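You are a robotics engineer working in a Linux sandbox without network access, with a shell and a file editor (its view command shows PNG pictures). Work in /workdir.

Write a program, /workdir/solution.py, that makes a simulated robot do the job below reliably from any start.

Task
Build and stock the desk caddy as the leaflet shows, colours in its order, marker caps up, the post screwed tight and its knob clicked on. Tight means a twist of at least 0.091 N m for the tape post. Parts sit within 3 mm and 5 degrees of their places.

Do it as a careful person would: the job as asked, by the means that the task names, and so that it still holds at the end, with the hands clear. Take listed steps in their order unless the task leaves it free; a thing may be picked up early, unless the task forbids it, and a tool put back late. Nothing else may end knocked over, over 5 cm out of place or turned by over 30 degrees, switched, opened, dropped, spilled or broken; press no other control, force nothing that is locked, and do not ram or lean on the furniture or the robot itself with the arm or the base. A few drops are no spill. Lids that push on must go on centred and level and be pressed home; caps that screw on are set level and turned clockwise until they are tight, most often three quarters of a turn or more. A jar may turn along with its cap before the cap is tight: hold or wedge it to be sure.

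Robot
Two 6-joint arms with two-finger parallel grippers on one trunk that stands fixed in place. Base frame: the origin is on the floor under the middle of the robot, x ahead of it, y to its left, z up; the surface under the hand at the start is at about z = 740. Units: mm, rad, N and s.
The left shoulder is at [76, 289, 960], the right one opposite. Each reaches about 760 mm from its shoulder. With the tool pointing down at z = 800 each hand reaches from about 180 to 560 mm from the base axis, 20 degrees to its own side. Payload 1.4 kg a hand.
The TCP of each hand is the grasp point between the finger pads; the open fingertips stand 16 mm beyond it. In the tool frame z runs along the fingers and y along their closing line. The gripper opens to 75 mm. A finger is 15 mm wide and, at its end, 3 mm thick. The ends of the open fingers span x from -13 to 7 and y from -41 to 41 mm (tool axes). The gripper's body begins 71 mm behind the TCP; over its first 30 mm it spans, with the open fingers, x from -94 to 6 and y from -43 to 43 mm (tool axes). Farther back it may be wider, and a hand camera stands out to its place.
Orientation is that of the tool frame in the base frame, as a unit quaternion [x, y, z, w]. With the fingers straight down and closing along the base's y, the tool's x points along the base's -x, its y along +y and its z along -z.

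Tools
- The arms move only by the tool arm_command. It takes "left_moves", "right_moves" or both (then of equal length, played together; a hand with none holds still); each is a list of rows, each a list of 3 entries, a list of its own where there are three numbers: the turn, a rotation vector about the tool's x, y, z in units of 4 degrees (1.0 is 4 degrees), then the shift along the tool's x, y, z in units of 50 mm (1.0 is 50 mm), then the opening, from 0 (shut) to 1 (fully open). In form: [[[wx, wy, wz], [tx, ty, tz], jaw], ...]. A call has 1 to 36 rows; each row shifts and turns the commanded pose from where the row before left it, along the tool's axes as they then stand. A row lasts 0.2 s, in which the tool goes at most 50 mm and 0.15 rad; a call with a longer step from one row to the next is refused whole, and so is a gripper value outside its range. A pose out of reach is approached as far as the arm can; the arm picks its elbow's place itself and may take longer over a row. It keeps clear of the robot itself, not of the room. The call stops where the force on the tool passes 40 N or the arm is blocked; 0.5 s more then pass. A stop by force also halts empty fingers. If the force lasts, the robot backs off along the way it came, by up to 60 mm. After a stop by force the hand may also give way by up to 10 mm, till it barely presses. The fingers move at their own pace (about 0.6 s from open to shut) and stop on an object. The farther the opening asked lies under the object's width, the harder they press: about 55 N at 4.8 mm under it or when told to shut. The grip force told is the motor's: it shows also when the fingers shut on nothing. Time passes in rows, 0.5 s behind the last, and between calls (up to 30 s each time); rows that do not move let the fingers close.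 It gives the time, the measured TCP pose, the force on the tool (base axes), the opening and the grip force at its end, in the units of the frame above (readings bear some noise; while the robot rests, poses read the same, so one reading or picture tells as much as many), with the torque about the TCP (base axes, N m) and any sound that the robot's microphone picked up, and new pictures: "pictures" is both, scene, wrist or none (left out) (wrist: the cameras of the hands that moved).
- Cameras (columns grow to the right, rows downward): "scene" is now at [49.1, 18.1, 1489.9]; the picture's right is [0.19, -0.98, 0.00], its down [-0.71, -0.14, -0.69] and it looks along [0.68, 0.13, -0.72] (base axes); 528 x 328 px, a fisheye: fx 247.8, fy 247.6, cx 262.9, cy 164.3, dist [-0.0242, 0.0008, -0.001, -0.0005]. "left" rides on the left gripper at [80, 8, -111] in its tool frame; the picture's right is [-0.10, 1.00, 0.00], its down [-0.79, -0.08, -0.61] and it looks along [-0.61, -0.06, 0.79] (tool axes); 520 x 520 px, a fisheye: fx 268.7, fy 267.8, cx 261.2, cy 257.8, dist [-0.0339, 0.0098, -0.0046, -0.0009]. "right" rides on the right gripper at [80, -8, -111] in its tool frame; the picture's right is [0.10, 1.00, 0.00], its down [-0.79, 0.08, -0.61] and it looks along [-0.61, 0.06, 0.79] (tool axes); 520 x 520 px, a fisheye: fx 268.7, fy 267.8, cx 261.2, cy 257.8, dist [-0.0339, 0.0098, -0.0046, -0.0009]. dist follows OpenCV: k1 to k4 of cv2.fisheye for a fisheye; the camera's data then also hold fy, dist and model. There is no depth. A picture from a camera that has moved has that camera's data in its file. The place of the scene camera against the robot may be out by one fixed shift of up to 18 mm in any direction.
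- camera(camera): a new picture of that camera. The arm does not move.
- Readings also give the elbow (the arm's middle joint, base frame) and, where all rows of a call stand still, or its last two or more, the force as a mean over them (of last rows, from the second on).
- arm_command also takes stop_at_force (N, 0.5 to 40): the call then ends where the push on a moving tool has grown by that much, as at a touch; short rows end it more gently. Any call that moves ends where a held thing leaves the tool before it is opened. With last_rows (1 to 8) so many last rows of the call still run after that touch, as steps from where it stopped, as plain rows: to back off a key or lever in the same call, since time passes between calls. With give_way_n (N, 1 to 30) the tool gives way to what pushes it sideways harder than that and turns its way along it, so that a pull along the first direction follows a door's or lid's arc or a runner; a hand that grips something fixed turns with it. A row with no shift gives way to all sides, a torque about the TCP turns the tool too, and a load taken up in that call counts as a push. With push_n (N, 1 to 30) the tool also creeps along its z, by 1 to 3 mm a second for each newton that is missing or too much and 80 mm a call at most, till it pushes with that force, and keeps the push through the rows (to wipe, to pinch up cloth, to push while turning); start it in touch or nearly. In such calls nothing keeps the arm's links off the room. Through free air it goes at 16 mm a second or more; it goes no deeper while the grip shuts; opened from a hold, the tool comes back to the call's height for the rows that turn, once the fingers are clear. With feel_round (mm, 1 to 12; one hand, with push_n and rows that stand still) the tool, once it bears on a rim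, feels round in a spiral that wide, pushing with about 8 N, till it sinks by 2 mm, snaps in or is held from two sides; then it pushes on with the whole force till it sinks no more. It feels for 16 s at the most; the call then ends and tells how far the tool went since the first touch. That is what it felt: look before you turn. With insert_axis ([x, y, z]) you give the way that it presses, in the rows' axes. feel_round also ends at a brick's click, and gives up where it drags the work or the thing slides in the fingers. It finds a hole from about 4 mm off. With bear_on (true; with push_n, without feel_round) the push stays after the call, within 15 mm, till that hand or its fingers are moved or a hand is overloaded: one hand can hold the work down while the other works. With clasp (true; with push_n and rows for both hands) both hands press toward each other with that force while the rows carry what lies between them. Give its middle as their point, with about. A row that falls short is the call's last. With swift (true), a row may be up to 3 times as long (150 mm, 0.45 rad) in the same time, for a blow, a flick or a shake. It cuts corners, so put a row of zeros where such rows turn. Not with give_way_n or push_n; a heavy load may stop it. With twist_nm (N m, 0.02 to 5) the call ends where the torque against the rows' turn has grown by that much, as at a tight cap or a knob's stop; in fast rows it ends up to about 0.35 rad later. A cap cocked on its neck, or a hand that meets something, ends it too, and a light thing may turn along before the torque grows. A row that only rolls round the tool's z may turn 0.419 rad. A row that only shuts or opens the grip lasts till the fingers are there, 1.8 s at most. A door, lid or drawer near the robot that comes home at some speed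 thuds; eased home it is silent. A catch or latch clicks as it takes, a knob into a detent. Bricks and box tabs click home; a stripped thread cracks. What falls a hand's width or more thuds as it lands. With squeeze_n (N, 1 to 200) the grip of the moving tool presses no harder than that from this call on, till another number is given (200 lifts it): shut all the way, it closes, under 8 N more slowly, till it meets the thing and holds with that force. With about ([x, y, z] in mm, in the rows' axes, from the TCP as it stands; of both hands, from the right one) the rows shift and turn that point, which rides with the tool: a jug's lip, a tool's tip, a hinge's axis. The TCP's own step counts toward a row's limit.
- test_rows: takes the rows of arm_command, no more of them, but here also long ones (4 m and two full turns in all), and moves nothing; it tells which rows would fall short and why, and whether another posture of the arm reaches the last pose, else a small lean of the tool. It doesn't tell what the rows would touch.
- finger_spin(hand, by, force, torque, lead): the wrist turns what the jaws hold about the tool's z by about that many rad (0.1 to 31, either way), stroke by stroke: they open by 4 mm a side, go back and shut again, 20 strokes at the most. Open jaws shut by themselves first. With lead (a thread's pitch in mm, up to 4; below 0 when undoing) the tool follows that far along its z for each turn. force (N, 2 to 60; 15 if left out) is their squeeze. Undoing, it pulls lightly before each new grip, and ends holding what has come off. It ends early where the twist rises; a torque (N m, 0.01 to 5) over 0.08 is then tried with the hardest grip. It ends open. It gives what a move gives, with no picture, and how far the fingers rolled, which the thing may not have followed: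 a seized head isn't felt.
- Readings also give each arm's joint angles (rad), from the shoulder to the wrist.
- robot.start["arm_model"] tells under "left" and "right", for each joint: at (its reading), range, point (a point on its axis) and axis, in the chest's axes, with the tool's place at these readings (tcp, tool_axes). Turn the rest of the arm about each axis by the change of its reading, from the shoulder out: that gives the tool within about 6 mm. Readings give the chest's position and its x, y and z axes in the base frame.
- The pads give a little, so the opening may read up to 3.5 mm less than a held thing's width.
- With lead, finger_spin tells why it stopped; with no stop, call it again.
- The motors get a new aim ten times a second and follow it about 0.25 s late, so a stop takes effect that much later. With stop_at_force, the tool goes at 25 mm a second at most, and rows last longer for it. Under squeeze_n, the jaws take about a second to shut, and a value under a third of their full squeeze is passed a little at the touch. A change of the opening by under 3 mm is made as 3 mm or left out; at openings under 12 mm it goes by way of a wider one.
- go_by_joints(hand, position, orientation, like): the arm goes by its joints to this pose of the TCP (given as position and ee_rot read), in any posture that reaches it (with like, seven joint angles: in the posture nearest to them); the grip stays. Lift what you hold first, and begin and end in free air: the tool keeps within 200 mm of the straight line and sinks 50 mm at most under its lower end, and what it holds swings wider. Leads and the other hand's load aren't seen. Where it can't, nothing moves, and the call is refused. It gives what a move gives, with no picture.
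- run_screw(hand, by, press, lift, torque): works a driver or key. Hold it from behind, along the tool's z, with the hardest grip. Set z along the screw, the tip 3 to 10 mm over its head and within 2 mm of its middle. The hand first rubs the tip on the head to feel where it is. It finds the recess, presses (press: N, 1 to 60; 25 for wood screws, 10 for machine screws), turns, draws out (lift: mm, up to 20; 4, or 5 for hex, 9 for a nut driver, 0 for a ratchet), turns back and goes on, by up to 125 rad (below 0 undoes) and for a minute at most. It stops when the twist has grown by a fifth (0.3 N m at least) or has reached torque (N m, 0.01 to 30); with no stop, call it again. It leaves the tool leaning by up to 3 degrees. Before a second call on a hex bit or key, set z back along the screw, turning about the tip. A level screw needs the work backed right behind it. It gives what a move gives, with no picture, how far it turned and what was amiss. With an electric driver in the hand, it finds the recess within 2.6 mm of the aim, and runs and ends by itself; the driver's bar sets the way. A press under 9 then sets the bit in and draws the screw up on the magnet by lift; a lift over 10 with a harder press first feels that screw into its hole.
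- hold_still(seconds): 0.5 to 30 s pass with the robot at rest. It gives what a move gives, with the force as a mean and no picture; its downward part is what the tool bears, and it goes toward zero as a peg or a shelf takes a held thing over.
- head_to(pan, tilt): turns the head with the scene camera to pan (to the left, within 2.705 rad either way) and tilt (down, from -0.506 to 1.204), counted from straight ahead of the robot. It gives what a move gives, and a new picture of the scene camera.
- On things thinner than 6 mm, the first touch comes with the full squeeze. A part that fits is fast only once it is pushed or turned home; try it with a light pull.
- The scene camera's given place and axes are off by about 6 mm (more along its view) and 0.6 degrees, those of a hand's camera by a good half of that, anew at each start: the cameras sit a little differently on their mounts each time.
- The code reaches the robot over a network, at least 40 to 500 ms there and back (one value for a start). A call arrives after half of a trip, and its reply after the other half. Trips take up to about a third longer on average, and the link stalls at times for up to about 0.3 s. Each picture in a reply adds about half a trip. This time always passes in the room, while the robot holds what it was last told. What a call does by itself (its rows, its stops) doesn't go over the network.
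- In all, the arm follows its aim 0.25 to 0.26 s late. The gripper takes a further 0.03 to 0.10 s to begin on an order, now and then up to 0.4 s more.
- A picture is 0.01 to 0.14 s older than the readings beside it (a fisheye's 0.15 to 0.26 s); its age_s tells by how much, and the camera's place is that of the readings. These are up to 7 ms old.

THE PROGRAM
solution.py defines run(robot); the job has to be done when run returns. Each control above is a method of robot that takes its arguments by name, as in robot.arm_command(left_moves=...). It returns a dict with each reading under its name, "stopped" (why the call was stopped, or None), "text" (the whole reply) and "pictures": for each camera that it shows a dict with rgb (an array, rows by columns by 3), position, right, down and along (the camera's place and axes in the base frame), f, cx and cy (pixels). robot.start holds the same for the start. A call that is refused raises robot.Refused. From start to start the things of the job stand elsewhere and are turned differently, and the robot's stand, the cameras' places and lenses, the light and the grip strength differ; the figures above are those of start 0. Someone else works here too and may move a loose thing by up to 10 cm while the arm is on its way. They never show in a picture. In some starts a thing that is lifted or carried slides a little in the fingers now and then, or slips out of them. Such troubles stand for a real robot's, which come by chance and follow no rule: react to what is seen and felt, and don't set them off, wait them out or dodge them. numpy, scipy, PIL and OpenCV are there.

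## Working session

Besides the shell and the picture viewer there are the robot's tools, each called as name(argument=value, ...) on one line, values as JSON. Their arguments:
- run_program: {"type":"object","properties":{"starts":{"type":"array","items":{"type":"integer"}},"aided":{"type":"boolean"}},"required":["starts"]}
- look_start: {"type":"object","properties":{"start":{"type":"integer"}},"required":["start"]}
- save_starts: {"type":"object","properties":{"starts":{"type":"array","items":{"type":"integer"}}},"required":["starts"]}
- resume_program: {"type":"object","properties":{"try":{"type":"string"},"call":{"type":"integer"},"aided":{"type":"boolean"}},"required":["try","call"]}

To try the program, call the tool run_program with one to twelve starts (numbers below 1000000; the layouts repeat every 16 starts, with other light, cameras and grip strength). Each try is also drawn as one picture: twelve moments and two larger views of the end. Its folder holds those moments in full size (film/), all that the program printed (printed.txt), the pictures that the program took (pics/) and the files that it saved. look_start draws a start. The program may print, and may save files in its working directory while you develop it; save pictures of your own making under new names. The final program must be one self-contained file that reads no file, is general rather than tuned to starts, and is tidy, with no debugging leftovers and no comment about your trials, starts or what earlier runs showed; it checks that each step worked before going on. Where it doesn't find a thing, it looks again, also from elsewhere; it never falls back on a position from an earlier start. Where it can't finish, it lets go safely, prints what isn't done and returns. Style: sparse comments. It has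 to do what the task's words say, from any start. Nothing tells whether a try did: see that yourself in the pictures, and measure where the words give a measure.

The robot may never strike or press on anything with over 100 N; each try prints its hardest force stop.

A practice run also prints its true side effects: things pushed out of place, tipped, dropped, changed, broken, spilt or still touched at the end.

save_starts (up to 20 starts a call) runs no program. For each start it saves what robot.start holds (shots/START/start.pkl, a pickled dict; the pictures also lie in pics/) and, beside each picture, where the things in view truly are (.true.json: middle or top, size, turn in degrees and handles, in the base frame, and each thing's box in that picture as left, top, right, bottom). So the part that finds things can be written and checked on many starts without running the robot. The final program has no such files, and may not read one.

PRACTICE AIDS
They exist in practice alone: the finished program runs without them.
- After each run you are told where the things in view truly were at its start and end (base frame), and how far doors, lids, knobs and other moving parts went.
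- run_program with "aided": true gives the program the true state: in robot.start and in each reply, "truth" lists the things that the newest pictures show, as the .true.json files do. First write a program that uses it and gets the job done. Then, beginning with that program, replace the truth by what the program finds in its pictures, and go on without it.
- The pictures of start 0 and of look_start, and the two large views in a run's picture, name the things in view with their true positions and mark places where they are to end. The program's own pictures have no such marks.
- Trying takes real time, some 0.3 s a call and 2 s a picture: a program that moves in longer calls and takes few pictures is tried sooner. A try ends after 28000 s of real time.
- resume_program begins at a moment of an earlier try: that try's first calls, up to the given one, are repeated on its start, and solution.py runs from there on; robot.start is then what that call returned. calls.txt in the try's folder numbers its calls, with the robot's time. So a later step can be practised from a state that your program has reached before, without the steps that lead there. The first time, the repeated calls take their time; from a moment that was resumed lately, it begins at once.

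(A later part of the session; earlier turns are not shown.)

```bash
cd /workdir/dev; cat src/l_job.py
```

```text
# ---------------------------------------------------------------- the job

PLATE_X, PLATE_Z = GROOVE_X + (SLOTS[2] + SLOTS[3]) / 2, GROOVE_FLOOR + WALL_TOP - 6.3
POST_Z, THREAD = BASE_TOP - POST_FOOT, 4.3
Step = namedtuple("Step", "kind colour site insert slide", defaults=[0.0])
ATTEMPTS, FELT_HOME = 13, ("long wall", "knob")


class Job(Handler):
    def __init__(self, robot):
        super().__init__(robot)
        self.steps, self.placed = [], {}
        self.screwed, self.home = 0.0, set()

    def run(self):
        try:
            self.prepare()
            checkpoint(self, 0)  #D
            self.build()
        except (Trouble, self.robot.Refused) as trouble:
            print("Giving up:", trouble)
        self.stand_clear()
        undone = [" ".join(filter(None, step[1::-1])) for i, step in enumerate(self.steps) if i not in self.placed]
        print("Not done: " + (", ".join(undone) or "everything") if undone or not self.steps else "The caddy is built and stocked.")

    def prepare(self):
        if self.steps: return  #D
        self.steps = self.list_steps(self.insist(self.read_leaflet, self.insist(self.survey)))

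    def build(self):
        for _ in range(3):
            for i in range(len(self.steps)):
                if i not in self.placed:
                    self.insist(self.take_step, i)
                    checkpoint(self, i + 1)  #D
            self.insist(self.check_caddy)
            if len(self.placed) == len(self.steps):
                return

    def insist(self, task, *arguments):
        self.forget_mishaps()
        for self.attempt in range(ATTEMPTS):
            try:
                if self.attempt:
                    self.recover()
                return task(*arguments)
            except Trouble as trouble:
                note("TROUBLE", trouble)  #D
                self.note_mishap()
                if self.attempt == ATTEMPTS - 1:
                    raise

    def stand_clear(self):
        def clear(arm):
            self.recover()
            if arm.held:
                self.let_go(arm, self.attempt < 2)
            self.step_aside(arm)
        for arm in self.arms:
            try:
                self.insist(clear, arm)
            except (Trouble, self.robot.Refused) as trouble:
                print(f"The {arm.name} hand is not clear:", trouble)

    def take_step(self, i):
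        step = self.steps[i]
        things = [thing for thing in self.things(step.kind, step.colour) if thing not in self.placed.values()]
        for arm in self.arms:
            if arm.held:
                with suppress(Trouble):
                    self.second_look(arm)
            if arm.held and self.attempt == 8:
                self.lay_down(arm)
        if not any(arm.held for arm in self.arms):
            self.keep_track()
        for thing in [self.base] + [t.root() for t in things] + things:
            if not thing.known:
                self.find_again(thing, [step.site] * (thing in things))
        there = [thing for thing in things if thing.parent is self.base and step.site.holds(thing, 3 + LEEWAY.get(step.kind, 0))]
        thing = there[0] if there and (step.kind not in FELT_HOME or there[0] in self.home) else self.install(step, things)
        if step.kind == "post":
            self.screw_tight(thing)
        self.placed[i] = thing

    def install(self, step, things):
        arm, site = self.fetch(things, step.site.raised(step.slide), afresh=self.attempt % 3 == 2)
        thing = arm.held
        self.home.discard(thing)
        step.insert(arm, site)
        self.home.add(thing)
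        site = site.raised(-step.slide)
        self.release(arm, site)
        if not site.holds(thing, 3 + LEEWAY.get(thing.kind, 0)):
            raise Trouble(f"the {thing} does not sit right")
        return thing

    def check_caddy(self):
        """Looks at the caddy from several sides; what no view bears out counts as not placed."""
        doubts = {}
        for arm, tool in self.views(self.base.centre() + 40 * Z, 3):
            self.travel(arm, tool)
            self.sight(arm, self.base, loose(3, 0, 0, 2))
            for i, thing in self.placed.items():
                if thing.match and thing.match.share > 0.3:
                    doubts[i] = doubts.get(i, True) and not thing.match.fits
            note("final", *[f"{thing.kind[:4]}:{thing.match.edges:.2f}/{thing.match.share:.1f}" for thing in self.placed.values() if thing.match])  #D
        note("doubts", [str(self.placed[i]) for i in doubts if doubts[i]])  #D
        for i in doubts:
            if doubts[i]:
                self.placed.pop(i).known = False
        note("errors", *[np.array(self.steps[i].site.error(thing)) for i, thing in self.placed.items()])  #D

    def corner_first(self, arm, site):
        """Sets one corner of a long wall into its groove, slides it to the end and lets the rest follow."""
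        end = -np.sign(apply(inverse(arm.held.local), arm.camera.local[:3, 3])[0])
        depth, corner = site.top, 93.5 * end * X

        def cornered(inward, aside, height, tilt):
            return shifted(turned(np.eye(4), end * tilt * DEG * Y, corner), (-end * inward, aside, height))
        self.approach(arm, site, cornered(5, 0, depth + OVER, 3.5))
        # The camera sees the wall edge-on and tells its height poorly, so the corner feels for the base beside the groove.
        aside = -9 * np.sign(site.local[1, 3])
        self.guide(arm, site, [cornered(5, aside * t, depth + OVER, 3.5) for t in (0.4, 0.8, 1)]
                   + [cornered(5, aside, depth + height, 3.5) for height in np.linspace(OVER, -7, 10)])
        error = (apply(site.offset(arm.held), corner) - corner)[2] - depth
        note("  touch", error, arm.force)  #D
        arm.held.local = shifted(arm.held.local, -error * arm.pose()[2, :3])
        self.guide(arm, site, [cornered(5, aside * t, depth + height, 3.5) for t, height in ((1, 0), (1, 3), (0.6, 3), (0.3, 3), (0.1, 3), (0, 2.5))])
        self.enter(arm, site, depth, "y", cornered(5, 0, 0, 3.5), corner)
        self.guide(arm, site, [cornered(inward, 0, -0.5, 3.5) for inward in np.linspace(4, -3.5, 7)]
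                   + [cornered(-3.5 + 2.5 * t, 0.8 * np.sin(8 * np.pi * t), -3 * t, 3.5 * (1 - t)) for t in np.linspace(0, 1, 25)])
        self.report(arm, site, "level")  #D
        if site.offset(arm.held)[2, 3] > 2:
            raise Trouble("the long wall is not down in its groove")
        self.check_seat(arm, site)

    def straight_in(self, arm, site):
        self.lower(arm, site)
        self.check_seat(arm, site)

    def let_slide(self, arm, site):
        """For a roll whose seat lies too deep for the fingers: it slides the last bit down the post."""
        self.lower(arm, site, 2)

    def click_on(self, arm, site):
        self.sounds = ""
        self.lower(arm, site, -2)
        q = arm.angles()
        for newtons in range(6, 48, 4):
            pressed = self.follow(arm, [q, q], False, newtons)
            self.report(arm, site, f"press {newtons}")  #D
            if "snap" in self.sounds or "click" in self.sounds:
                return
            if not pressed:
                break
        raise Trouble("the knob has not clicked")

    def stroke(self, arm, post, grasp, tools, piece, newtons, limit):
        """Grips the post, turns it till the twist passes a limit, lets go and turns back; gives the twists on the way."""
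        foot, twists = post.pose()[:3, 3], []
        self.sync(arm)
        self.settle(arm, shifted(tools[0], foot))
        self.shut_on(arm, post, grasp)
        foot = np.append(foot[:2], (arm.pose() @ inverse(grasp.tool))[2, 3])
        self.trace(arm, shifted(tools[[0, 0]], foot), False, newtons)
        for i in range(1, len(tools), piece):
            self.trace(arm, shifted(tools[i:i + piece], foot), False, newtons)
            twists.append(arm.torque[2])
            aside = (apply(arm.pose(), PAD) - foot) * (1, 1, 0)
            if twists[-1] > limit or norm(aside) > 6:
                break
        note("  twists", np.array(twists) * 100, "aside", aside, "force", arm.force)  #D
        self.screwed -= rotvec(tools[:i + piece][-1, :3, :3] @ tools[0, :3, :3].T)[2]
        self.relax(arm)
        self.set_jaw(arm, grasp.opening)
        self.trace(arm, shifted(tools[:i + piece][::-1], foot + aside))
        post.loosen(loose(0.1, 0.7, 0.1, 0))
        self.base.loosen(loose(0, 0, 0, 5), foot)
        self.sight(arm, self.base, loose(3, 0, 0, 1))
        return twists

    def screw_tight(self, post):
        """Turns the post till two strokes running meet a firm twist. Pressing down keeps the base from turning along."""
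        arm, grasp, tools = best_arc(self.arms, post)
        note("arc", arm.name, "lean", np.degrees(np.arccos(-grasp.tool[2, 2])), len(tools))  #D
        arm.jaw = grasp.opening
        self.travel(arm, shifted(tools[0], post.pose()[:3, 3] + 32 * Z))
        self.sight(arm, self.base, loose(2, 0, 0, 1))
        free, firm = [0.08] * 3, 0
        for _ in range(60):
            limit = np.median(free) + 0.22
            before = yaw_of(self.base.pose())  #D
            twists = self.stroke(arm, post, grasp, tools, *((1, 15) if self.screwed > 600 * DEG else (3, 4)), limit)
            note("  post", post.local[:3, 3], "base", self.base.pose()[:3, 3], "dragged", wrap(before - yaw_of(self.base.pose())) / DEG, "screwed", self.screwed / DEG)  #D
            free += twists[:-3]
            firm = firm + 1 if twists[-1] > limit and (not firm or len(twists) < 4) else 0
            if firm == 2 and self.screwed > 270 * DEG:
                return self.line(arm, shifted(arm.pose(), 40 * Z), 8)
            if firm == 2:
                while self.screwed > -90 * DEG:
                    self.stroke(arm, post, grasp, tools[::-1], len(tools), 2, np.inf)
                self.screwed = 0.0
                raise Trouble("the post was cocked")
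        raise Trouble("the post does not get tight")

    def list_steps(self, order):
        def at(x, y, z, *entries, yaw=0.0):
            return Site(self.base, flat(x, y, z, yaw), entries)
        far_first = sorted((GROOVE_Y, -GROOVE_Y), key=lambda y: -apply(self.base.pose(), y * Y)[0])
        steps = [Step("long wall", None, at(GROOVE_X, y, GROOVE_FLOOR, (BASE_TOP - GROOVE_FLOOR, "y")), self.corner_first) for y in far_first]
        steps += [Step("cross wall", None, at(GROOVE_X + x, 0, BASE_TOP, (50.8, "x"), (25.6, "y"), yaw=np.pi / 2), self.straight_in) for x in SLOTS]
        steps.append(Step("plate", None, at(PLATE_X, 0, PLATE_Z, (21.3, "x"), (6.3, "y")), self.straight_in))
        steps.append(Step("post", None, at(STUD_X, 0, POST_Z + THREAD, (10, "xy")), self.straight_in))
        for i, colour in enumerate(order["roll"]):
            z = BASE_TOP + i * ROLL_HEIGHT
            steps.append(Step("roll", colour, at(STUD_X, 0, z, (POST_Z + POST_LENGTH - z, "xy")), *[(self.straight_in,), (self.let_slide, ROLL_HEIGHT)][i == 0]))
        steps.append(Step("knob", None, at(STUD_X, 0, POST_Z + POST_LENGTH, (10.5, "xy")), self.click_on))
        steps += [Step("memo", colour, at(GROOVE_X + (a + b) / 2, 0, BASE_TOP, (65.8, "x"), (50.8, "y")), self.straight_in) for colour, a, b in zip(order["memo"], SLOTS, SLOTS[1:])]
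        return steps + [Step("marker", colour, at(PLATE_X + x, 0, BASE_TOP, (60.5, "xy")), self.straight_in) for colour, x in zip(order["marker"], HOLES)]
```

```bash
cd /workdir/runs/042_start115; awk '/^\[6[4-9][0-9]\]|^\[7[0-9][0-9]\]|^\[8[0-3][0-9]\]/' log.txt | cut -c1-210 | grep -v "sight\|travel" | head -120
```

```text
[640] plan yellow memo left 0.66 lean 30.00 (0.0 3.5 82.1) None 
[648]    settle (1.0 -0.4 0.7)
[648]   at grasp (0.1 -1.0 -0.9 0.0 -0.1 -0.1)
[649]   width 20.90 grip 8.70
[651]   held <e0.99 c0.92 s0.76 n90> width 20.90 (-2.3 -0.1 -2.9 -0.1 0.1 0.0)
[654]   approach <e0.98 c0.94 s0.76 n90> (-0.3 -3.7 8.7 -1.3 -0.2 0.2) grip (-2.3 -0.0 -3.0 0.2 0.2 -0.1)
[656]   approach <e0.97 c0.95 s0.78 n92> (-1.0 -3.2 -3.0 -0.5 0.1 0.0) grip (-2.2 -0.0 -3.2 0.2 0.2 -0.2)
[657]   ready (-0.8 -0.9 -0.3 -0.2 0.1 0.0)
[658]   entry 65.80 (0.4 -1.5 56.6) (-1.7 0.5 0.9)
[659]   entry 50.80 (0.3 -1.2 41.1) (-3.2 -0.1 -0.5)
[660]   stage 25.12 (0.2 -1.8 24.2) (0.0 0.6 1.5)
[661]   stage 9.12 (0.1 -1.5 8.8) (-1.6 -0.4 1.9)
[662]   stage -3.50 (-0.1 0.6 3.7) (0.0 0.4 5.8)
[662]   down (-0.1 0.6 3.7 0.4 0.0 0.1) force (0.0 0.4 5.8)
[663]   seen (1.0 0.9 4.9 0.5 -0.0 -0.1) force (0.4 1.1 5.2)
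[667]   released (0.1 -0.4 0.5 -0.7 -0.4 0.1)
[667] === checkpoint 14
[668] plan pink memo left -0.08 lean 20.00 (0.0 2.4 74.6) None 
[674]    settle (-0.4 0.4 0.3)
[674]   at grasp (0.4 -0.2 -0.5 0.2 0.0 -0.1)
[675]   width 20.60 grip 14.10
[677]   held <e0.97 c0.52 s0.77 n91> width 20.60 (-1.1 0.0 -0.7 -0.0 0.1 0.1)
[680]   approach <e0.96 c0.92 s0.75 n89> (-0.8 -1.5 10.5 -0.4 -0.0 -0.3) grip (-1.1 -0.0 -0.9 0.0 0.1 0.1)
[682]   approach <e0.94 c0.92 s0.76 n90> (-0.3 -1.3 -1.2 -0.3 -0.1 -0.0) grip (-1.1 -0.0 -0.8 0.1 0.2 0.1)
[683]   ready (-0.4 1.3 1.5 0.2 0.1 0.0)
[684]   entry 65.80 (0.2 -0.2 56.8) (1.0 0.0 0.5)
[685]   entry 50.80 (0.5 0.4 40.5) (0.0 -0.1 0.6)
[686]   stage 24.54 (0.3 -2.0 23.2) (5.8 -1.4 1.2)
[687]   stage 8.54 (0.1 -0.9 9.4) (0.9 -0.6 2.3)
[688]   stage -3.50 (0.2 -0.6 7.8) (2.9 -0.7 7.2)
[689]   stage -3.50 (0.4 -0.4 8.2) (-7.8 2.1 2.3)
[690]   stage -3.50 (0.3 0.6 8.0) (-5.1 2.2 3.2)
[690] TROUBLE the pink memo is held up
[697]   second look <e0.75 c0.89 s0.76 n126> (0.9 -0.0 -0.0 0.0 -0.5 0.1)
[702]   approach <e0.96 c0.93 s0.75 n89> (1.8 1.6 14.8 -0.4 -0.2 0.0) grip (-1.1 -0.1 -0.9 0.2 0.1 0.1)
[704]   approach <e0.97 c0.92 s0.78 n92> (-0.4 -2.2 -3.5 -0.6 0.2 0.1) grip (-1.1 -0.1 -0.8 0.2 0.2 0.1)
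[705]   ready (1.1 0.8 -1.6 0.2 -0.1 -0.2)
[706]   entry 65.80 (0.2 -3.0 54.4) (1.9 -1.3 -0.3)
[707]   entry 50.80 (0.7 -2.2 40.4) (-4.8 1.3 -0.7)
[708]   stage 16.39 (0.4 -0.3 17.7) (0.3 -0.8 1.5)
[709]   stage -3.50 (0.3 0.6 8.6) (4.5 -0.6 8.0)
[710]   stage -3.50 (0.6 0.7 8.1) (-7.4 1.9 2.3)
[711]   stage -3.50 (1.1 1.9 8.1) (-4.4 1.5 3.6)
[711] TROUBLE the pink memo is held up
[718]   second look <e0.76 c0.91 s0.76 n126> (0.9 -0.0 -0.5 0.0 -0.4 0.0)
[718] plan pink memo left -0.38 lean 19.80 (0.1 2.2 73.2) (330.0 280.0 740.0) 
[723]   approach <e0.98 c0.68 s0.78 n92> (0.2 0.6 15.0 0.3 -0.1 0.0) grip (-1.0 0.0 -0.8 0.0 0.0 0.2)
[725]   approach <e0.96 c0.67 s0.77 n91> (-2.7 0.2 -1.0 0.1 0.6 -0.2) grip (-1.0 0.0 -0.8 0.1 0.1 0.2)
[726]   ready (-1.6 0.4 0.4 -0.0 0.1 -0.0)
[727]   stage -3.50 (-1.4 0.8 0.2) (-1.2 1.2 7.7)
[727]   down (-1.4 0.8 0.2 0.1 0.1 -0.1) force (-1.2 1.2 7.7)
[731]   released (0.0 0.9 0.0 -0.0 0.0 0.5)
[731] plan pink memo left -0.40 lean 40.00 (0.0 4.5 73.4) None 
[737]    settle (-0.5 -0.4 -0.8)
[737]   at grasp (0.5 -0.6 0.5 0.1 0.0 0.1)
[738]   width 20.60 grip 14.50
[740]   held <e0.92 c0.94 s0.71 n84> width 20.60 (-2.8 -0.1 -1.4 -0.1 0.1 0.1)
[743]   approach <e0.98 c0.90 s0.69 n81> (-1.0 -3.5 13.5 -0.5 -0.3 0.0) grip (-2.7 -0.1 -1.8 -0.0 0.1 0.1)
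[745]   approach <e0.96 c0.95 s0.70 n83> (-1.5 -3.1 -3.0 -0.6 -0.1 0.1) grip (-2.7 -0.1 -1.8 -0.0 0.1 0.1)
[746]   ready (0.8 1.7 1.4 0.2 0.1 0.0)
[747]   entry 65.80 (0.3 -1.0 57.4) (-5.1 1.6 1.3)
[748]   entry 50.80 (0.6 -1.5 41.0) (-3.6 1.4 0.5)
[749]   stage 25.03 (-0.0 -0.8 24.8) (2.6 -1.0 2.1)
[750]   stage 9.03 (0.0 0.8 12.5) (-0.2 -0.8 2.8)
[751]   stage -3.50 (0.6 4.5 11.1) (-3.9 1.2 7.3)
[752]   stage -3.50 (1.0 6.1 11.5) (-5.8 1.5 4.3)
[753]   stage -3.50 (0.2 7.5 11.4) (-6.6 2.4 4.3)
[753] TROUBLE the pink memo is held up
[760]   second look <e0.88 c0.95 s0.71 n117> (0.6 -0.0 -0.3 0.1 2.8 0.1)
[765]   approach <e0.93 c0.94 s0.69 n81> (1.9 -1.3 12.1 -0.4 -0.2 -0.4) grip (-3.0 -0.1 -1.9 0.2 2.8 0.1)
[767]   approach <e0.95 c0.95 s0.71 n84> (0.7 -1.2 -0.2 -0.5 0.0 -0.1) grip (-3.0 -0.1 -1.9 0.1 2.8 0.1)
[768]   ready (0.4 -0.7 -0.8 -0.2 0.0 -0.1)
[769]   entry 65.80 (0.5 -1.6 56.2) (-0.3 0.8 0.9)
[770]   entry 50.80 (-0.1 -1.2 42.2) (-2.6 1.4 1.8)
[771]   stage 26.21 (-0.2 -1.0 27.2) (0.8 0.1 2.1)
[772]   stage 10.21 (-0.6 -0.0 12.4) (1.4 -0.9 2.3)
[773]   stage -3.50 (0.3 4.9 11.0) (-2.2 0.6 7.6)
[774]   stage -3.50 (0.2 7.3 11.1) (-8.4 3.4 4.8)
[775]   stage -3.50 (0.2 9.3 11.4) (-6.6 2.4 4.0)
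[775] TROUBLE the pink memo is held up
[782]   second look <e0.88 c0.94 s0.70 n115> (0.6 0.1 -0.6 -0.2 4.0 -0.2)
[782] TROUBLE no hand can bring the pink memo
[789]   second look <e0.93 c0.94 s0.70 n116> (-0.1 0.0 0.4 -0.0 0.1 -0.0)
[789] plan pink memo left -0.04 lean 46.94 (-0.0 4.9 70.2) (330.0 280.0 740.0) 
[794]   approach <e0.92 c0.92 s0.67 n79> (-0.6 -1.0 12.3 0.2 -0.2 -0.6) grip (-3.3 0.1 -2.0 0.1 6.4 -0.1)
[796]   approach <e0.96 c0.94 s0.69 n81> (-1.8 0.5 -1.6 -0.0 0.3 -0.1) grip (-3.3 0.1 -2.0 0.1 6.4 -0.1)
[797]   ready (-1.0 -0.0 0.5 -0.0 0.2 -0.2)
[798]   stage -3.50 (6.0 -0.7 0.3) (-0.8 -0.6 7.4)
[798]   down (6.0 -0.7 0.3 -0.0 -1.3 -0.0) force (-0.8 -0.6 7.4)
[802]   released (-2.3 -2.6 -0.0 -0.1 -0.1 -0.1)
[802] plan pink memo left -0.06 lean 20.00 (0.0 2.4 74.6) None 
[808]    settle (0.8 0.4 0.7)
[808]   at grasp (-1.0 -0.3 -0.4 0.2 -0.1 -0.3)
[809]   width 20.60 grip 14.20
[811]   held <e1.00 c0.60 s0.77 n91> width 20.60 (-0.8 0.0 -1.2 0.1 0.3 -0.0)
[814]   approach <e0.97 c0.92 s0.77 n91> (0.7 -0.6 8.4 -0.5 -0.0 -0.1) grip (-0.9 -0.0 -1.0 0.2 0.4 0.0)
[816]   approach <e0.96 c0.92 s0.77 n91> (0.4 -0.1 -0.6 -0.3 -0.0 -0.2) grip (-1.0 -0.0 -0.9 0.3 0.4 0.0)
[817]   ready (-0.9 0.8 -2.2 -0.0 0.3 0.3)
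[818]   entry 65.80 (0.1 -3.5 52.6) (-1.7 0.3 -1.7)
[819]   entry 50.80 (0.4 -2.1 37.7) (-1.4 0.5 -1.1)
[820]   stage 13.70 (-0.4 0.6 14.0) (-1.9 -0.2 2.3)
[821]   stage -3.50 (0.3 1.4 8.5) (5.1 -0.7 7.7)
[822]   stage -3.50 (0.8 2.2 8.4) (-7.6 3.3 2.1)
[823]   stage -3.50 (0.9 2.4 8.1) (-7.1 1.9 3.3)
[823] TROUBLE the pink memo is held up
[830]   second look <e0.73 c0.94 s0.76 n126> (1.0 -0.0 -0.6 0.0 -0.2 0.0)
[835]   approach <e0.94 c0.93 s0.75 n89> (2.4 4.6 15.1 0.4 0.2 -0.1) grip (-0.9 -0.1 -1.1 0.3 0.6 0.2)
[837]   approach <e1.00 c0.93 s0.77 n91> (1.9 -1.7 -4.3 -0.2 -0.1 -0.1) grip (-0.9 -0.1 -1.1 0.3 0.7 0.2)
[838]   ready (-0.5 0.3 2.2 0.1 -0.1 0.1)
[839]   entry 65.80 (-0.3 -2.2 56.0) (-3.4 1.5 -1.5)
```

View /workdir/runs/042_start115/film.png

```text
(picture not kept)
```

```bash
cd /workdir/dev; cat src/h_plan.py
```

```text
# ---------------------------------------------------------------- clearance, paths and grasps

PAD, BACK_OFF = np.array([0.0, 0, 7]), 45.0
SPINS = np.array([flat(0, 0, 0, a) for a in np.arange(24) * np.pi / 12])
SYMMETRIES = {"long wall": SPINS[:1], "cross wall": SPINS[::12], "plate": SPINS[::12], "memo": SPINS[::12], "base": SPINS[:1],
              "post": SPINS, "knob": SPINS, "roll": SPINS, "marker": SPINS}
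Grasp = namedtuple("Grasp", "tool width opening cost slack skew", defaults=[0.0, np.zeros(3)])
Reach = namedtuple("Reach", "score tool symmetry")
Meeting = namedtuple("Meeting", "score given taken symmetry pose")


class Trouble(Exception):
    """A step has not worked; it may be tried again."""


def pinches(closing, up, width, spare, points, leans, flips=(1,), lean_cost=0.5):
    """Grasps across an axis at some points (x, y, z and a cost), leaning about that axis by so many degrees."""
    grasps = []
    for (*point, cost), lean, flip in product(points, leans, flips):
        z, y = rot(closing, lean * DEG) @ -up, flip * closing
        R = np.array([np.cross(y, z), y, z]).T
        grasps.append(Grasp(frame(point - R @ PAD, R), width, min(FULL_OPENING, width + spare), cost + lean_cost * min(abs(lean) / 45, 1.5) ** 1.5))
    return grasps


def awkward(grasps, variants):
    """Grasps for tight spots: shallower, with another opening, less room, or askew by some degrees about the thing's axes."""
    return [g._replace(tool=g.tool @ frame(-back * Z), opening=opening, slack=slack, skew=sign * np.multiply(skew, DEG),
                       cost=g.cost + 0.5 + norm(skew) / 40 + back / 15 + slack / 3)
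            for g, (back, opening, skew), slack in product(grasps, variants, (0.0, 3.0)) for sign in (1, -1)[:1 + any(skew)]]


def by_the_edges(height, places):
    """Grasps for a wall that lies flat, with the very tips of the fingers."""
    return [grasp._replace(slack=slack, cost=grasp.cost + slack / 3) for side, slack in product((1, -1), (2.0, 5.0)) for grasp in pinches(
        Z, side * Y, height, 16, [(x, 7.6 * side, height / 2, 0) for x in places], range(-45, 46, 15), (1, -1), 1.0)]


def before_shutting(grasp):
    """The tool's pose against the thing at first; a thing that is taken askew turns as the jaws shut."""
    return turned(grasp.tool, grasp.skew, apply(grasp.tool, PAD)) if grasp.skew.any() else grasp.tool


LEANS, ALL_ROUND, SQUARE = [*range(-50, 51, 10), -45, 45], [*range(-180, 180, 10), -135, -45, 45, 135], (0, 0, 0)
GRASPS = {
    "long wall": pinches(Y, Z, 5, 20, [(x, 0, WALL_TOP - 13, abs(x) / 60) for x in (-38, -6, 3, 15, 30, 50)], LEANS, (1, -1)),
    "cross wall": pinches(Y, Z, 5, 18, [(0, 0, 55, 0), (-13, 0, 54, 0.3), (13, 0, 54, 0.3)], LEANS),
    "plate": pinches(Y, Z, 55.4, 20, [(x, 0, 16, abs(x) / 50) for x in (-30, -15, 0, 15, 30)], LEANS, lean_cost=0.8),
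    "memo": pinches(Y, Z, 41.6, 24, [(0, 0, 68, 0)], LEANS) + pinches(X, Z, 20.7, 24, [(0, 0, 68, 0.3), (0, 0, 76, 0.6)], LEANS),
    "post": pinches(Y, Z, 2 * POST_RADIUS, 24, [(0, 0, z, 0) for z in (24, 38, 52)], ALL_ROUND, lean_cost=0.2),
    "knob": pinches(Y, Z, 2 * KNOB_RADIUS, 24, [(0, 0, 11, 0), (0, 0, 12, 0.1), (0, 0, 13.5, 0.3)], LEANS),
    "roll": pinches(Y, Z, 42, 24, [(0, 0, 11.5, 0), (0, 0, 13.5, 0.2)], LEANS),
    "marker": pinches(Y, Z, 2 * MARKER_RADIUS, 20, [(0, 0, 108, 0), (0, 0, 92, 0.3), (0, 0, 78, 0.6)], LEANS),
}
AWKWARD = {
    "long wall": by_the_edges(WALL_TOP, (-38, -8, 15, 40)),
    "cross wall": by_the_edges(65.8, (-12, 0, 12)),
    "plate": awkward(GRASPS["plate"], [(0, 75, (roll, 0, yaw)) for yaw in (0, 12, 24) for roll in (0, 7, -7)[:2 + bool(yaw)]])
    + awkward(pinches(Y, Z, 55.4, 0, [(x, 0, z, 0) for x, z in ((-30, 5), (0, 5), (30, 5), (-35, 11), (35, 11))], ALL_ROUND), [(0, 75, SQUARE)]),
    "memo": [grasp for axis, width in ((Y, 41.6), (X, 20.7)) for grasp in awkward(
        pinches(axis, Z, width, 0, [(0, 0, z, 0) for z in (20, 45, 68)], ALL_ROUND), [(back, width + 20, SQUARE) for back in (0, 4)])],
    "post": awkward(GRASPS["post"], [(5, 41, SQUARE), (0, 52, 15 * X), (5, 48, 15 * X), (4, 60, 30 * X)]),
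    "knob": awkward(pinches(Y, Z, 2 * KNOB_RADIUS, 0, [(0, 0, z, 0) for z in (7, 12)], ALL_ROUND), [(0, 55, SQUARE), (4, 49, SQUARE), (4, 49, 7 * Z)]),
    "roll": awkward(pinches(Y, Z, 42, 0, [(0, 0, z, 0) for z in (8, 12.5)], ALL_ROUND), [(0, 60, SQUARE), (4, 53, SQUARE), (4, 53, 7 * Z)]),
    "marker": awkward(pinches(Y, Z, 2 * MARKER_RADIUS, 0, [(0, 0, z, 0) for z in (45, 70, 98)], ALL_ROUND), [(back, 30, SQUARE) for back in (4, 6.5)]),
}
GRASPS = {kind: grasps + [grasp._replace(slack=2.5, cost=grasp.cost + 1.4) for grasp in grasps] for kind, grasps in GRASPS.items()}
SCREWING = pinches(Y, Z, 2 * POST_RADIUS, 24, [(0, 0, 52, 0)], range(-40, 41, 10), lean_cost=1.5)


def ease(arm, tools):
    """How comfortably an arm reaches poses: 1 at best, negative if it doesn't; and the readings there."""
    q, spare = arm.joints_to(tools)
    room = np.minimum(q - JOINT_LOW, JOINT_HIGH - q) - (0.04, 0.04, 0.04, 0.04, 0.25, 0.05)
    return np.minimum(np.minimum((spare - 7) / 30, room.min(-1) / 0.25), 1), q


def mast_gap(P):
    return norm(P[..., :2] - MAST) - 70


def trunk_gap(side, P):
    """How far points are from the robot's deck and mast and from the arm's own shoulder."""
    beyond = np.stack([P[..., 0], np.abs(P[..., 1]), P[..., 2]], -1) - DECK_CORNER
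    return np.min([norm(np.maximum(beyond, 0)) + np.minimum(beyond.max(-1), 0), mast_gap(P), norm(P[..., :2] - shoulder(side)[:2]) - 68], 0)


def in_view(arm, tool, point):
    return not DECK.hides(apply(tool, arm.camera.local[:3, 3]), point[None], 5.0)[0]


def hand_solids(width):
    """The hand's convex bodies, each with its pose in the tool's axes and the room that it needs."""
    fingers = [(solid, frame(sign * width / 2 * Y), room) for kind, sign in (("left finger", -1), ("right finger", 1))
               for solid, room in zip(SHAPES[kind].solids, (1.0, 1.5, 3.0))]
    return fingers + [(solid, np.eye(4), 5.0) for solid in SHAPES["palm"].solids]


def carried(thing, local):
    return [(solid, local, 0.0) for solid in thing.shape.solids]


class Obstacles:
    """What one arm may hit, as points."""

    def __init__(self, arm, without=(), more=(), other_arm=True):
        self.arm, world = arm, arm.world
        holders = (None,) + (tuple(a for a in world.arms if a is not arm) if other_arm else ())
        clouds = [apply(t.pose(), t.shape.skin) for t in world.things if t.root().parent in holders and t not in without]
        clouds += [apply(pose, solid.coat) for other in holders[1:] for _, solid, pose in other.solids()]
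        self.points = np.concatenate([[-1e3 * X], *clouds, *more])
        self.tree = cKDTree(self.points)

    def room_gap(self, P):
        return np.minimum(P[..., 2] - TABLE, self.arm.world.back_wall - P[..., 0])

    def gaps(self, qs, solids, enough=25.0):
        """How far the arm stays from everything at each set of readings, beyond the room that it needs."""
        arm = self.arm
        tools, balls, (readings, joints, _) = arm.true_pose(qs), arm.balls(qs), linkage(arm.side, qs)
        gaps = np.min([self.tree.query(balls)[0], self.room_gap(balls), mast_gap(balls)], (0, 2)) - BALL_RADIUS - 5
        gaps = np.minimum(np.minimum(gaps, enough), trunk_gap(arm.side, joints[:, 4]) - 65 - arm.berth)
        for solid, local, room in solids:
            near = trunk_gap(arm.side, apply(readings @ local, solid.centre[None])[:, 0]) - solid.radius - arm.berth < gaps
            gaps[near] = np.minimum(gaps[near], trunk_gap(arm.side, apply(readings[near] @ local, solid.coat)).min(1) - arm.berth)
            poses = tools @ local
            gaps = np.minimum(gaps, self.room_gap(apply(poses, solid.points)).min(1) - room)
            centres = apply(poses, solid.centre[None])[:, 0]
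            for i in np.flatnonzero(self.tree.query(centres)[0] - solid.radius - room < gaps):
                near = self.points[self.tree.query_ball_point(centres[i], solid.radius + room + max(gaps[i], 0))]
                gaps[i] = min(gaps[i], solid.distance(apply(inverse(poses[i]), near)).min(initial=np.inf) - room)
        return gaps


def joint_line(arm, a, b, stride=35.0):
    """Readings from a (left out) to b, each a row's way from the last."""
    tools = linkage(arm.side, np.linspace(a, b, 9))[0]
    steps = np.array([twist(inverse(A) @ B) for A, B in zip(tools, tools[1:])])
    count = int(8 * max(norm(steps[:, :3]).max() / stride, norm(steps[:, 3:]).max() / (stride / 290))) + 1
    return np.linspace(a, b, count + 1)[1:]


def plan_path(arm, goal, solids):
    """Readings that lead from the present ones to a goal in a wide berth, or None."""
    obstacles, rng, start = Obstacles(arm), arm.world.rng, arm.angles()
    ends = np.array([start, goal])
    at_ends, end_points = np.minimum(obstacles.gaps(ends, solids), 12), arm.true_pose(ends)[:, :3, 3]

    def raised(q, height):
        tool = arm.true_pose(q)
        inward = unit((shoulder(arm.side) - tool[:3, 3]) * (1, 1, 0))
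        eases, qs = ease(arm, np.array([shifted(tool, h * (Z + t * inward)) for h in (height, height / 2) for t in (0, 0.3, 0.8, -0.4)]))
        return qs[eases > 0][0] if height and eases.max() > 0 else q

    def escape(q, urge):
        """Small steps up and out of a tight spot."""
        way = [q]
        for _ in range(14):
            tries = np.clip(way[-1] + 0.07 * unit(rng.normal(size=(40, 6))), JOINT_LOW + 0.05, JOINT_HIGH - 0.05)
            tries = tries[joints_for(arm.side, linkage(arm.side, tries)[0])[1] > 6]
            if len(tries):
                way.append(tries[np.argmax(obstacles.gaps(tries, solids, 30) + urge * arm.true_pose(tries)[:, 2, 3])])
        return way[::2]

    def routes():
        heights = sorted(product((0, 50, 110, 180), repeat=2), key=sum)
        for a, b in heights:
            yield [start, raised(start, a), raised(goal, b), goal]
        for urge in (0.3, 0.1, 0.03, 0.2):
            out, back = escape(start, urge), escape(goal, urge)[::-1]
            for a, b in heights:
                yield [*out, raised(out[-1], a), raised(back[0], b), *back]
            for _ in range(15):
                a, b = raised(out[-1], rng.uniform(0, 150)), raised(back[0], rng.uniform(0, 150))
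                yield [*out, a, np.clip((a + b) / 2 + rng.normal(size=6) * 0.45, JOINT_LOW + 0.1, JOINT_HIGH - 0.1), b, *back]

    hand = np.concatenate([apply(local, solid.points) for solid, local, _ in solids])
    end_lows, least, best = apply(arm.true_pose(ends), hand)[..., 2].min(1), np.inf, None
    for count, stops in enumerate(routes()):
        legs = [(a, b) for a, b in zip(stops, stops[1:]) if a is not b]
        fine = [joint_line(arm, a, b, 18.0) for a, b in legs]
        tools, gaps = arm.true_pose(np.concatenate(fine)), obstacles.gaps(np.concatenate(fine), solids)
        away, aside = (norm((tools[:, None, :3, 3] - end_points)[..., :n]) for n in (3, 2))
        too_low = np.minimum((end_lows + 0.8 * aside - 15).min(1), TABLE + 85) - apply(tools, hand)[..., 2].min(1)
        shortfall = max((np.minimum((at_ends - 1.5 + 0.2 * away).min(1), 22) - gaps).max(), 0.2 * too_low.max())
        if shortfall < least and (gaps > np.minimum((np.minimum(at_ends, 0.6 * at_ends) - 1.5 + 0.06 * away).min(1), 10)).all():
            rooms = [part.min() for part in np.split(gaps, np.cumsum([len(line) for line in fine])[:-1])]
            least, best = shortfall, np.concatenate([joint_line(arm, *leg, np.clip(14 + 2 * room, 14, 35)) for leg, room in zip(legs, rooms)])
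        if least <= (0 if count < 15 else 6 if count < 31 else 1e3):
            break
    return best


class Station:
    """How one arm can have its hand on a thing that is at a certain pose, coming from above."""

    def __init__(self, arm, thing, pose, lift, spare=None):
        self.arm, self.thing, self.pose, self.lift, self.spare = arm, thing, pose, lift, spare
        self.symmetries = SYMMETRIES[thing.kind]
        self.rated = {}

    @cached_property
    def obstacles(self):
        return Obstacles(self.arm, [self.thing], [apply(self.pose, self.thing.shape.skin)], other_arm=False)

    def eases(self, grasps):
        """For each grasp and each way round the ease of reaching, the readings from low to high, and the tool's pose."""
        tools = [before_shutting(grasp) if self.spare is None else grasp.tool for grasp in grasps]
        tools = self.pose @ self.symmetries @ np.array(tools)[:, None]
        down = tools[..., 2, 2] < -0.45
        eases, qs = np.full(down.shape, -1.0), np.zeros(down.shape + (3, 6))
        found, qs[down] = ease(self.arm, np.stack([shifted(tools[down], t * self.lift * Z) for t in (0, 0.5, 1)], 1))
        eases[down] = found.min(1) - 2 * (self.arm.mishaps_at(shifted(tools[down], self.lift * Z)) >= 2)
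        return eases + [[grasp.slack / 20] for grasp in grasps], qs, tools

    def reach(self, grasp):
        """The best way to have a grasp here, or None."""
        if id(grasp) not in self.rated:
            (eases, qs, tools), best = (a[0] for a in self.eases([grasp])), None
            solids = hand_solids(grasp.opening if self.spare is None else min(FULL_OPENING, grasp.width + self.spare))
            for i in np.argsort(-eases):
                if eases[i] <= 0 or (best and best.score >= eases[i] - 0.05):
                    break
                if all(self.obstacles.gaps(q[None], solids, 1.0)[0] > -grasp.slack for q in qs[i]):
                    hidden = not in_view(self.arm, tools[i], apply(self.pose, self.thing.shape.centre))
                    score = eases[i] - 0.08 * (6 - self.roominess(qs[i, :1], solids)) - 0.6 * hidden
                    if not best or score > best.score:
                        best = Reach(score, tools[i], self.symmetries[i])
            self.rated[id(grasp)] = (grasp, best)
        return self.rated[id(grasp)][1]

    def priced(self, grasps):
        """The grasps that can be had here, each the cheaper the better it suits."""
        usable = [grasp for grasp, eases in zip(grasps, self.eases(grasps)[0]) if eases.max() > 0 and self.reach(grasp)]
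        return [grasp._replace(cost=grasp.cost - self.reach(grasp).score) for grasp in usable]

    def roominess(self, qs, solids):
        return self.obstacles.gaps(qs, solids[1:3] + solids[4:], 6.0)[0]


def best_grasp(stations, grasps, beat=-np.inf):
    """The grasp that suits one arm best at all of its stations, with its score, if that beats a given one."""
    best = (-np.inf, None)
    if not grasps:
        return best
    eases = np.array([station.eases(grasps)[0].max(1) for station in stations])
    hopes = np.where(eases.min(0) > 0, eases.sum(0) - [grasp.cost for grasp in grasps], -np.inf)
    for i in np.argsort(-hopes):
        if hopes[i] <= max(best[0], beat):
            break
        if all(station.reach(grasps[i]) for station in stations):
            score = sum(station.reach(grasps[i]).score for station in stations) - grasps[i].cost
            best = max(best, (score, grasps[i]), key=lambda b: b[0])
    return best


def hands_apart(given, taken, tool):
    """The gap between two hands on one thing, the second with a pose in the first one's axes."""
    first = [apply(local, solid.coat) for width in (given.width, given.opening) for solid, local, _ in hand_solids(width)]
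    P = apply(inverse(tool), np.concatenate(first))
    return min(solid.distance(P - local[:3, 3]).min() for width in (taken.width, taken.opening) for solid, local, _ in hand_solids(width))


def best_meeting(giver, thing, givens, taker, takens):
    """The best pair of grasps, and a pose of the thing in the air, for passing it from one hand to the other; or None."""
    rng, pairs, best = giver.world.rng, [], None
    for given, taken in product(sorted(givens, key=lambda grasp: grasp.cost)[:40], takens):
        angles = np.arccos(np.clip((SYMMETRIES[thing.kind] @ taken.tool)[:, :3, 2] @ given.tool[:3, 2], -1, 1)) / DEG
        pairs += [(given.cost + taken.cost + abs(angle - 105) / 50 + rng.random() / 2, given, taken, symmetry)
                  for angle, symmetry in zip(angles, SYMMETRIES[thing.kind]) if 55 < angle < 170]
    stances = np.array([frame(rng.uniform((300, -70, 890), (520, 70, 1020)), rot(rng.uniform((-0.5, -1.2, -0.5), (0.5, 0.3, 0.5)), 1.0)) for _ in range(400)])
    obstacles = [Obstacles(arm, [thing], other_arm=False) for arm in (giver, taker)]
    for cost, given, taken, symmetry in sorted(pairs, key=lambda pair: pair[0])[:2500]:
        if best and best.score > 1.5 - cost:
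            break
        tools = np.array([given.tool, symmetry @ taken.tool])
        up, left = -unit(tools[:, :3, 2].sum(0)), giver.side * unit(tools[1, :3, 2] - tools[0, :3, 2])
        poses = stances @ inverse(frame(tools[:, :3, 3].mean(0), np.array([np.cross(left, up), left, up]).T))
        eases, qs = zip(*(ease(arm, poses @ np.array([tool, tool @ frame(-BACK_OFF * Z)])[:, None]) for arm, tool in zip((giver, taker), tools)))
        eases = np.min(eases, (0, 1))
        i = np.argmax(eases)
        if eases[i] > 0.15 and (gap := hands_apart(given, taken, inverse(tools[0]) @ tools[1])) > 3:
            solids = hand_solids(FULL_OPENING) + carried(thing, inverse(given.tool)), hand_solids(FULL_OPENING)
            score = eases[i] + min(gap, 10) / 10 - cost
            if (not best or score > best.score) and min(o.gaps(q[:, i], s).min() for o, q, s in zip(obstacles, qs, solids)) > 15:
                best = Meeting(score, given, taken, symmetry, poses[i])
    return best


def best_arc(arms, post):
    """The hand and the grasp with which a standing post is best turned, and the tool's poses about its foot, clockwise."""
    turns, options, foot = spin(2, -np.arange(0, 360, 5) * DEG), [], post.pose()[:3, 3]
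    for arm in arms:
        obstacles = Obstacles(arm, [post], other_arm=False)
        for grasp in SCREWING:
            tools = np.array([frame(R=R) for R in turns]) @ grasp.tool
            eases, qs = ease(arm, shifted(tools, foot))
            eases[ease(arm, shifted(tools, foot + 35 * Z))[0] < 0] = 0
            for i in np.flatnonzero(eases > 0.15):
                eases[i] *= obstacles.gaps(qs[i:i + 1], hand_solids(grasp.opening), 5.0)[0] > 3
            for first, count in product(range(len(turns)), (6, 9, 12, 15, 18, 21)):
                arc = (first + np.arange(count + 1)) % len(turns)
                if eases[arc].min() > 0.15:
                    options.append((np.log(count) + eases[arc].min() - grasp.cost, arm, grasp, tools[arc]))
    if not options:
        raise Trouble("no hand can turn the post")
    return max(options, key=lambda option: option[0])[1:]
```

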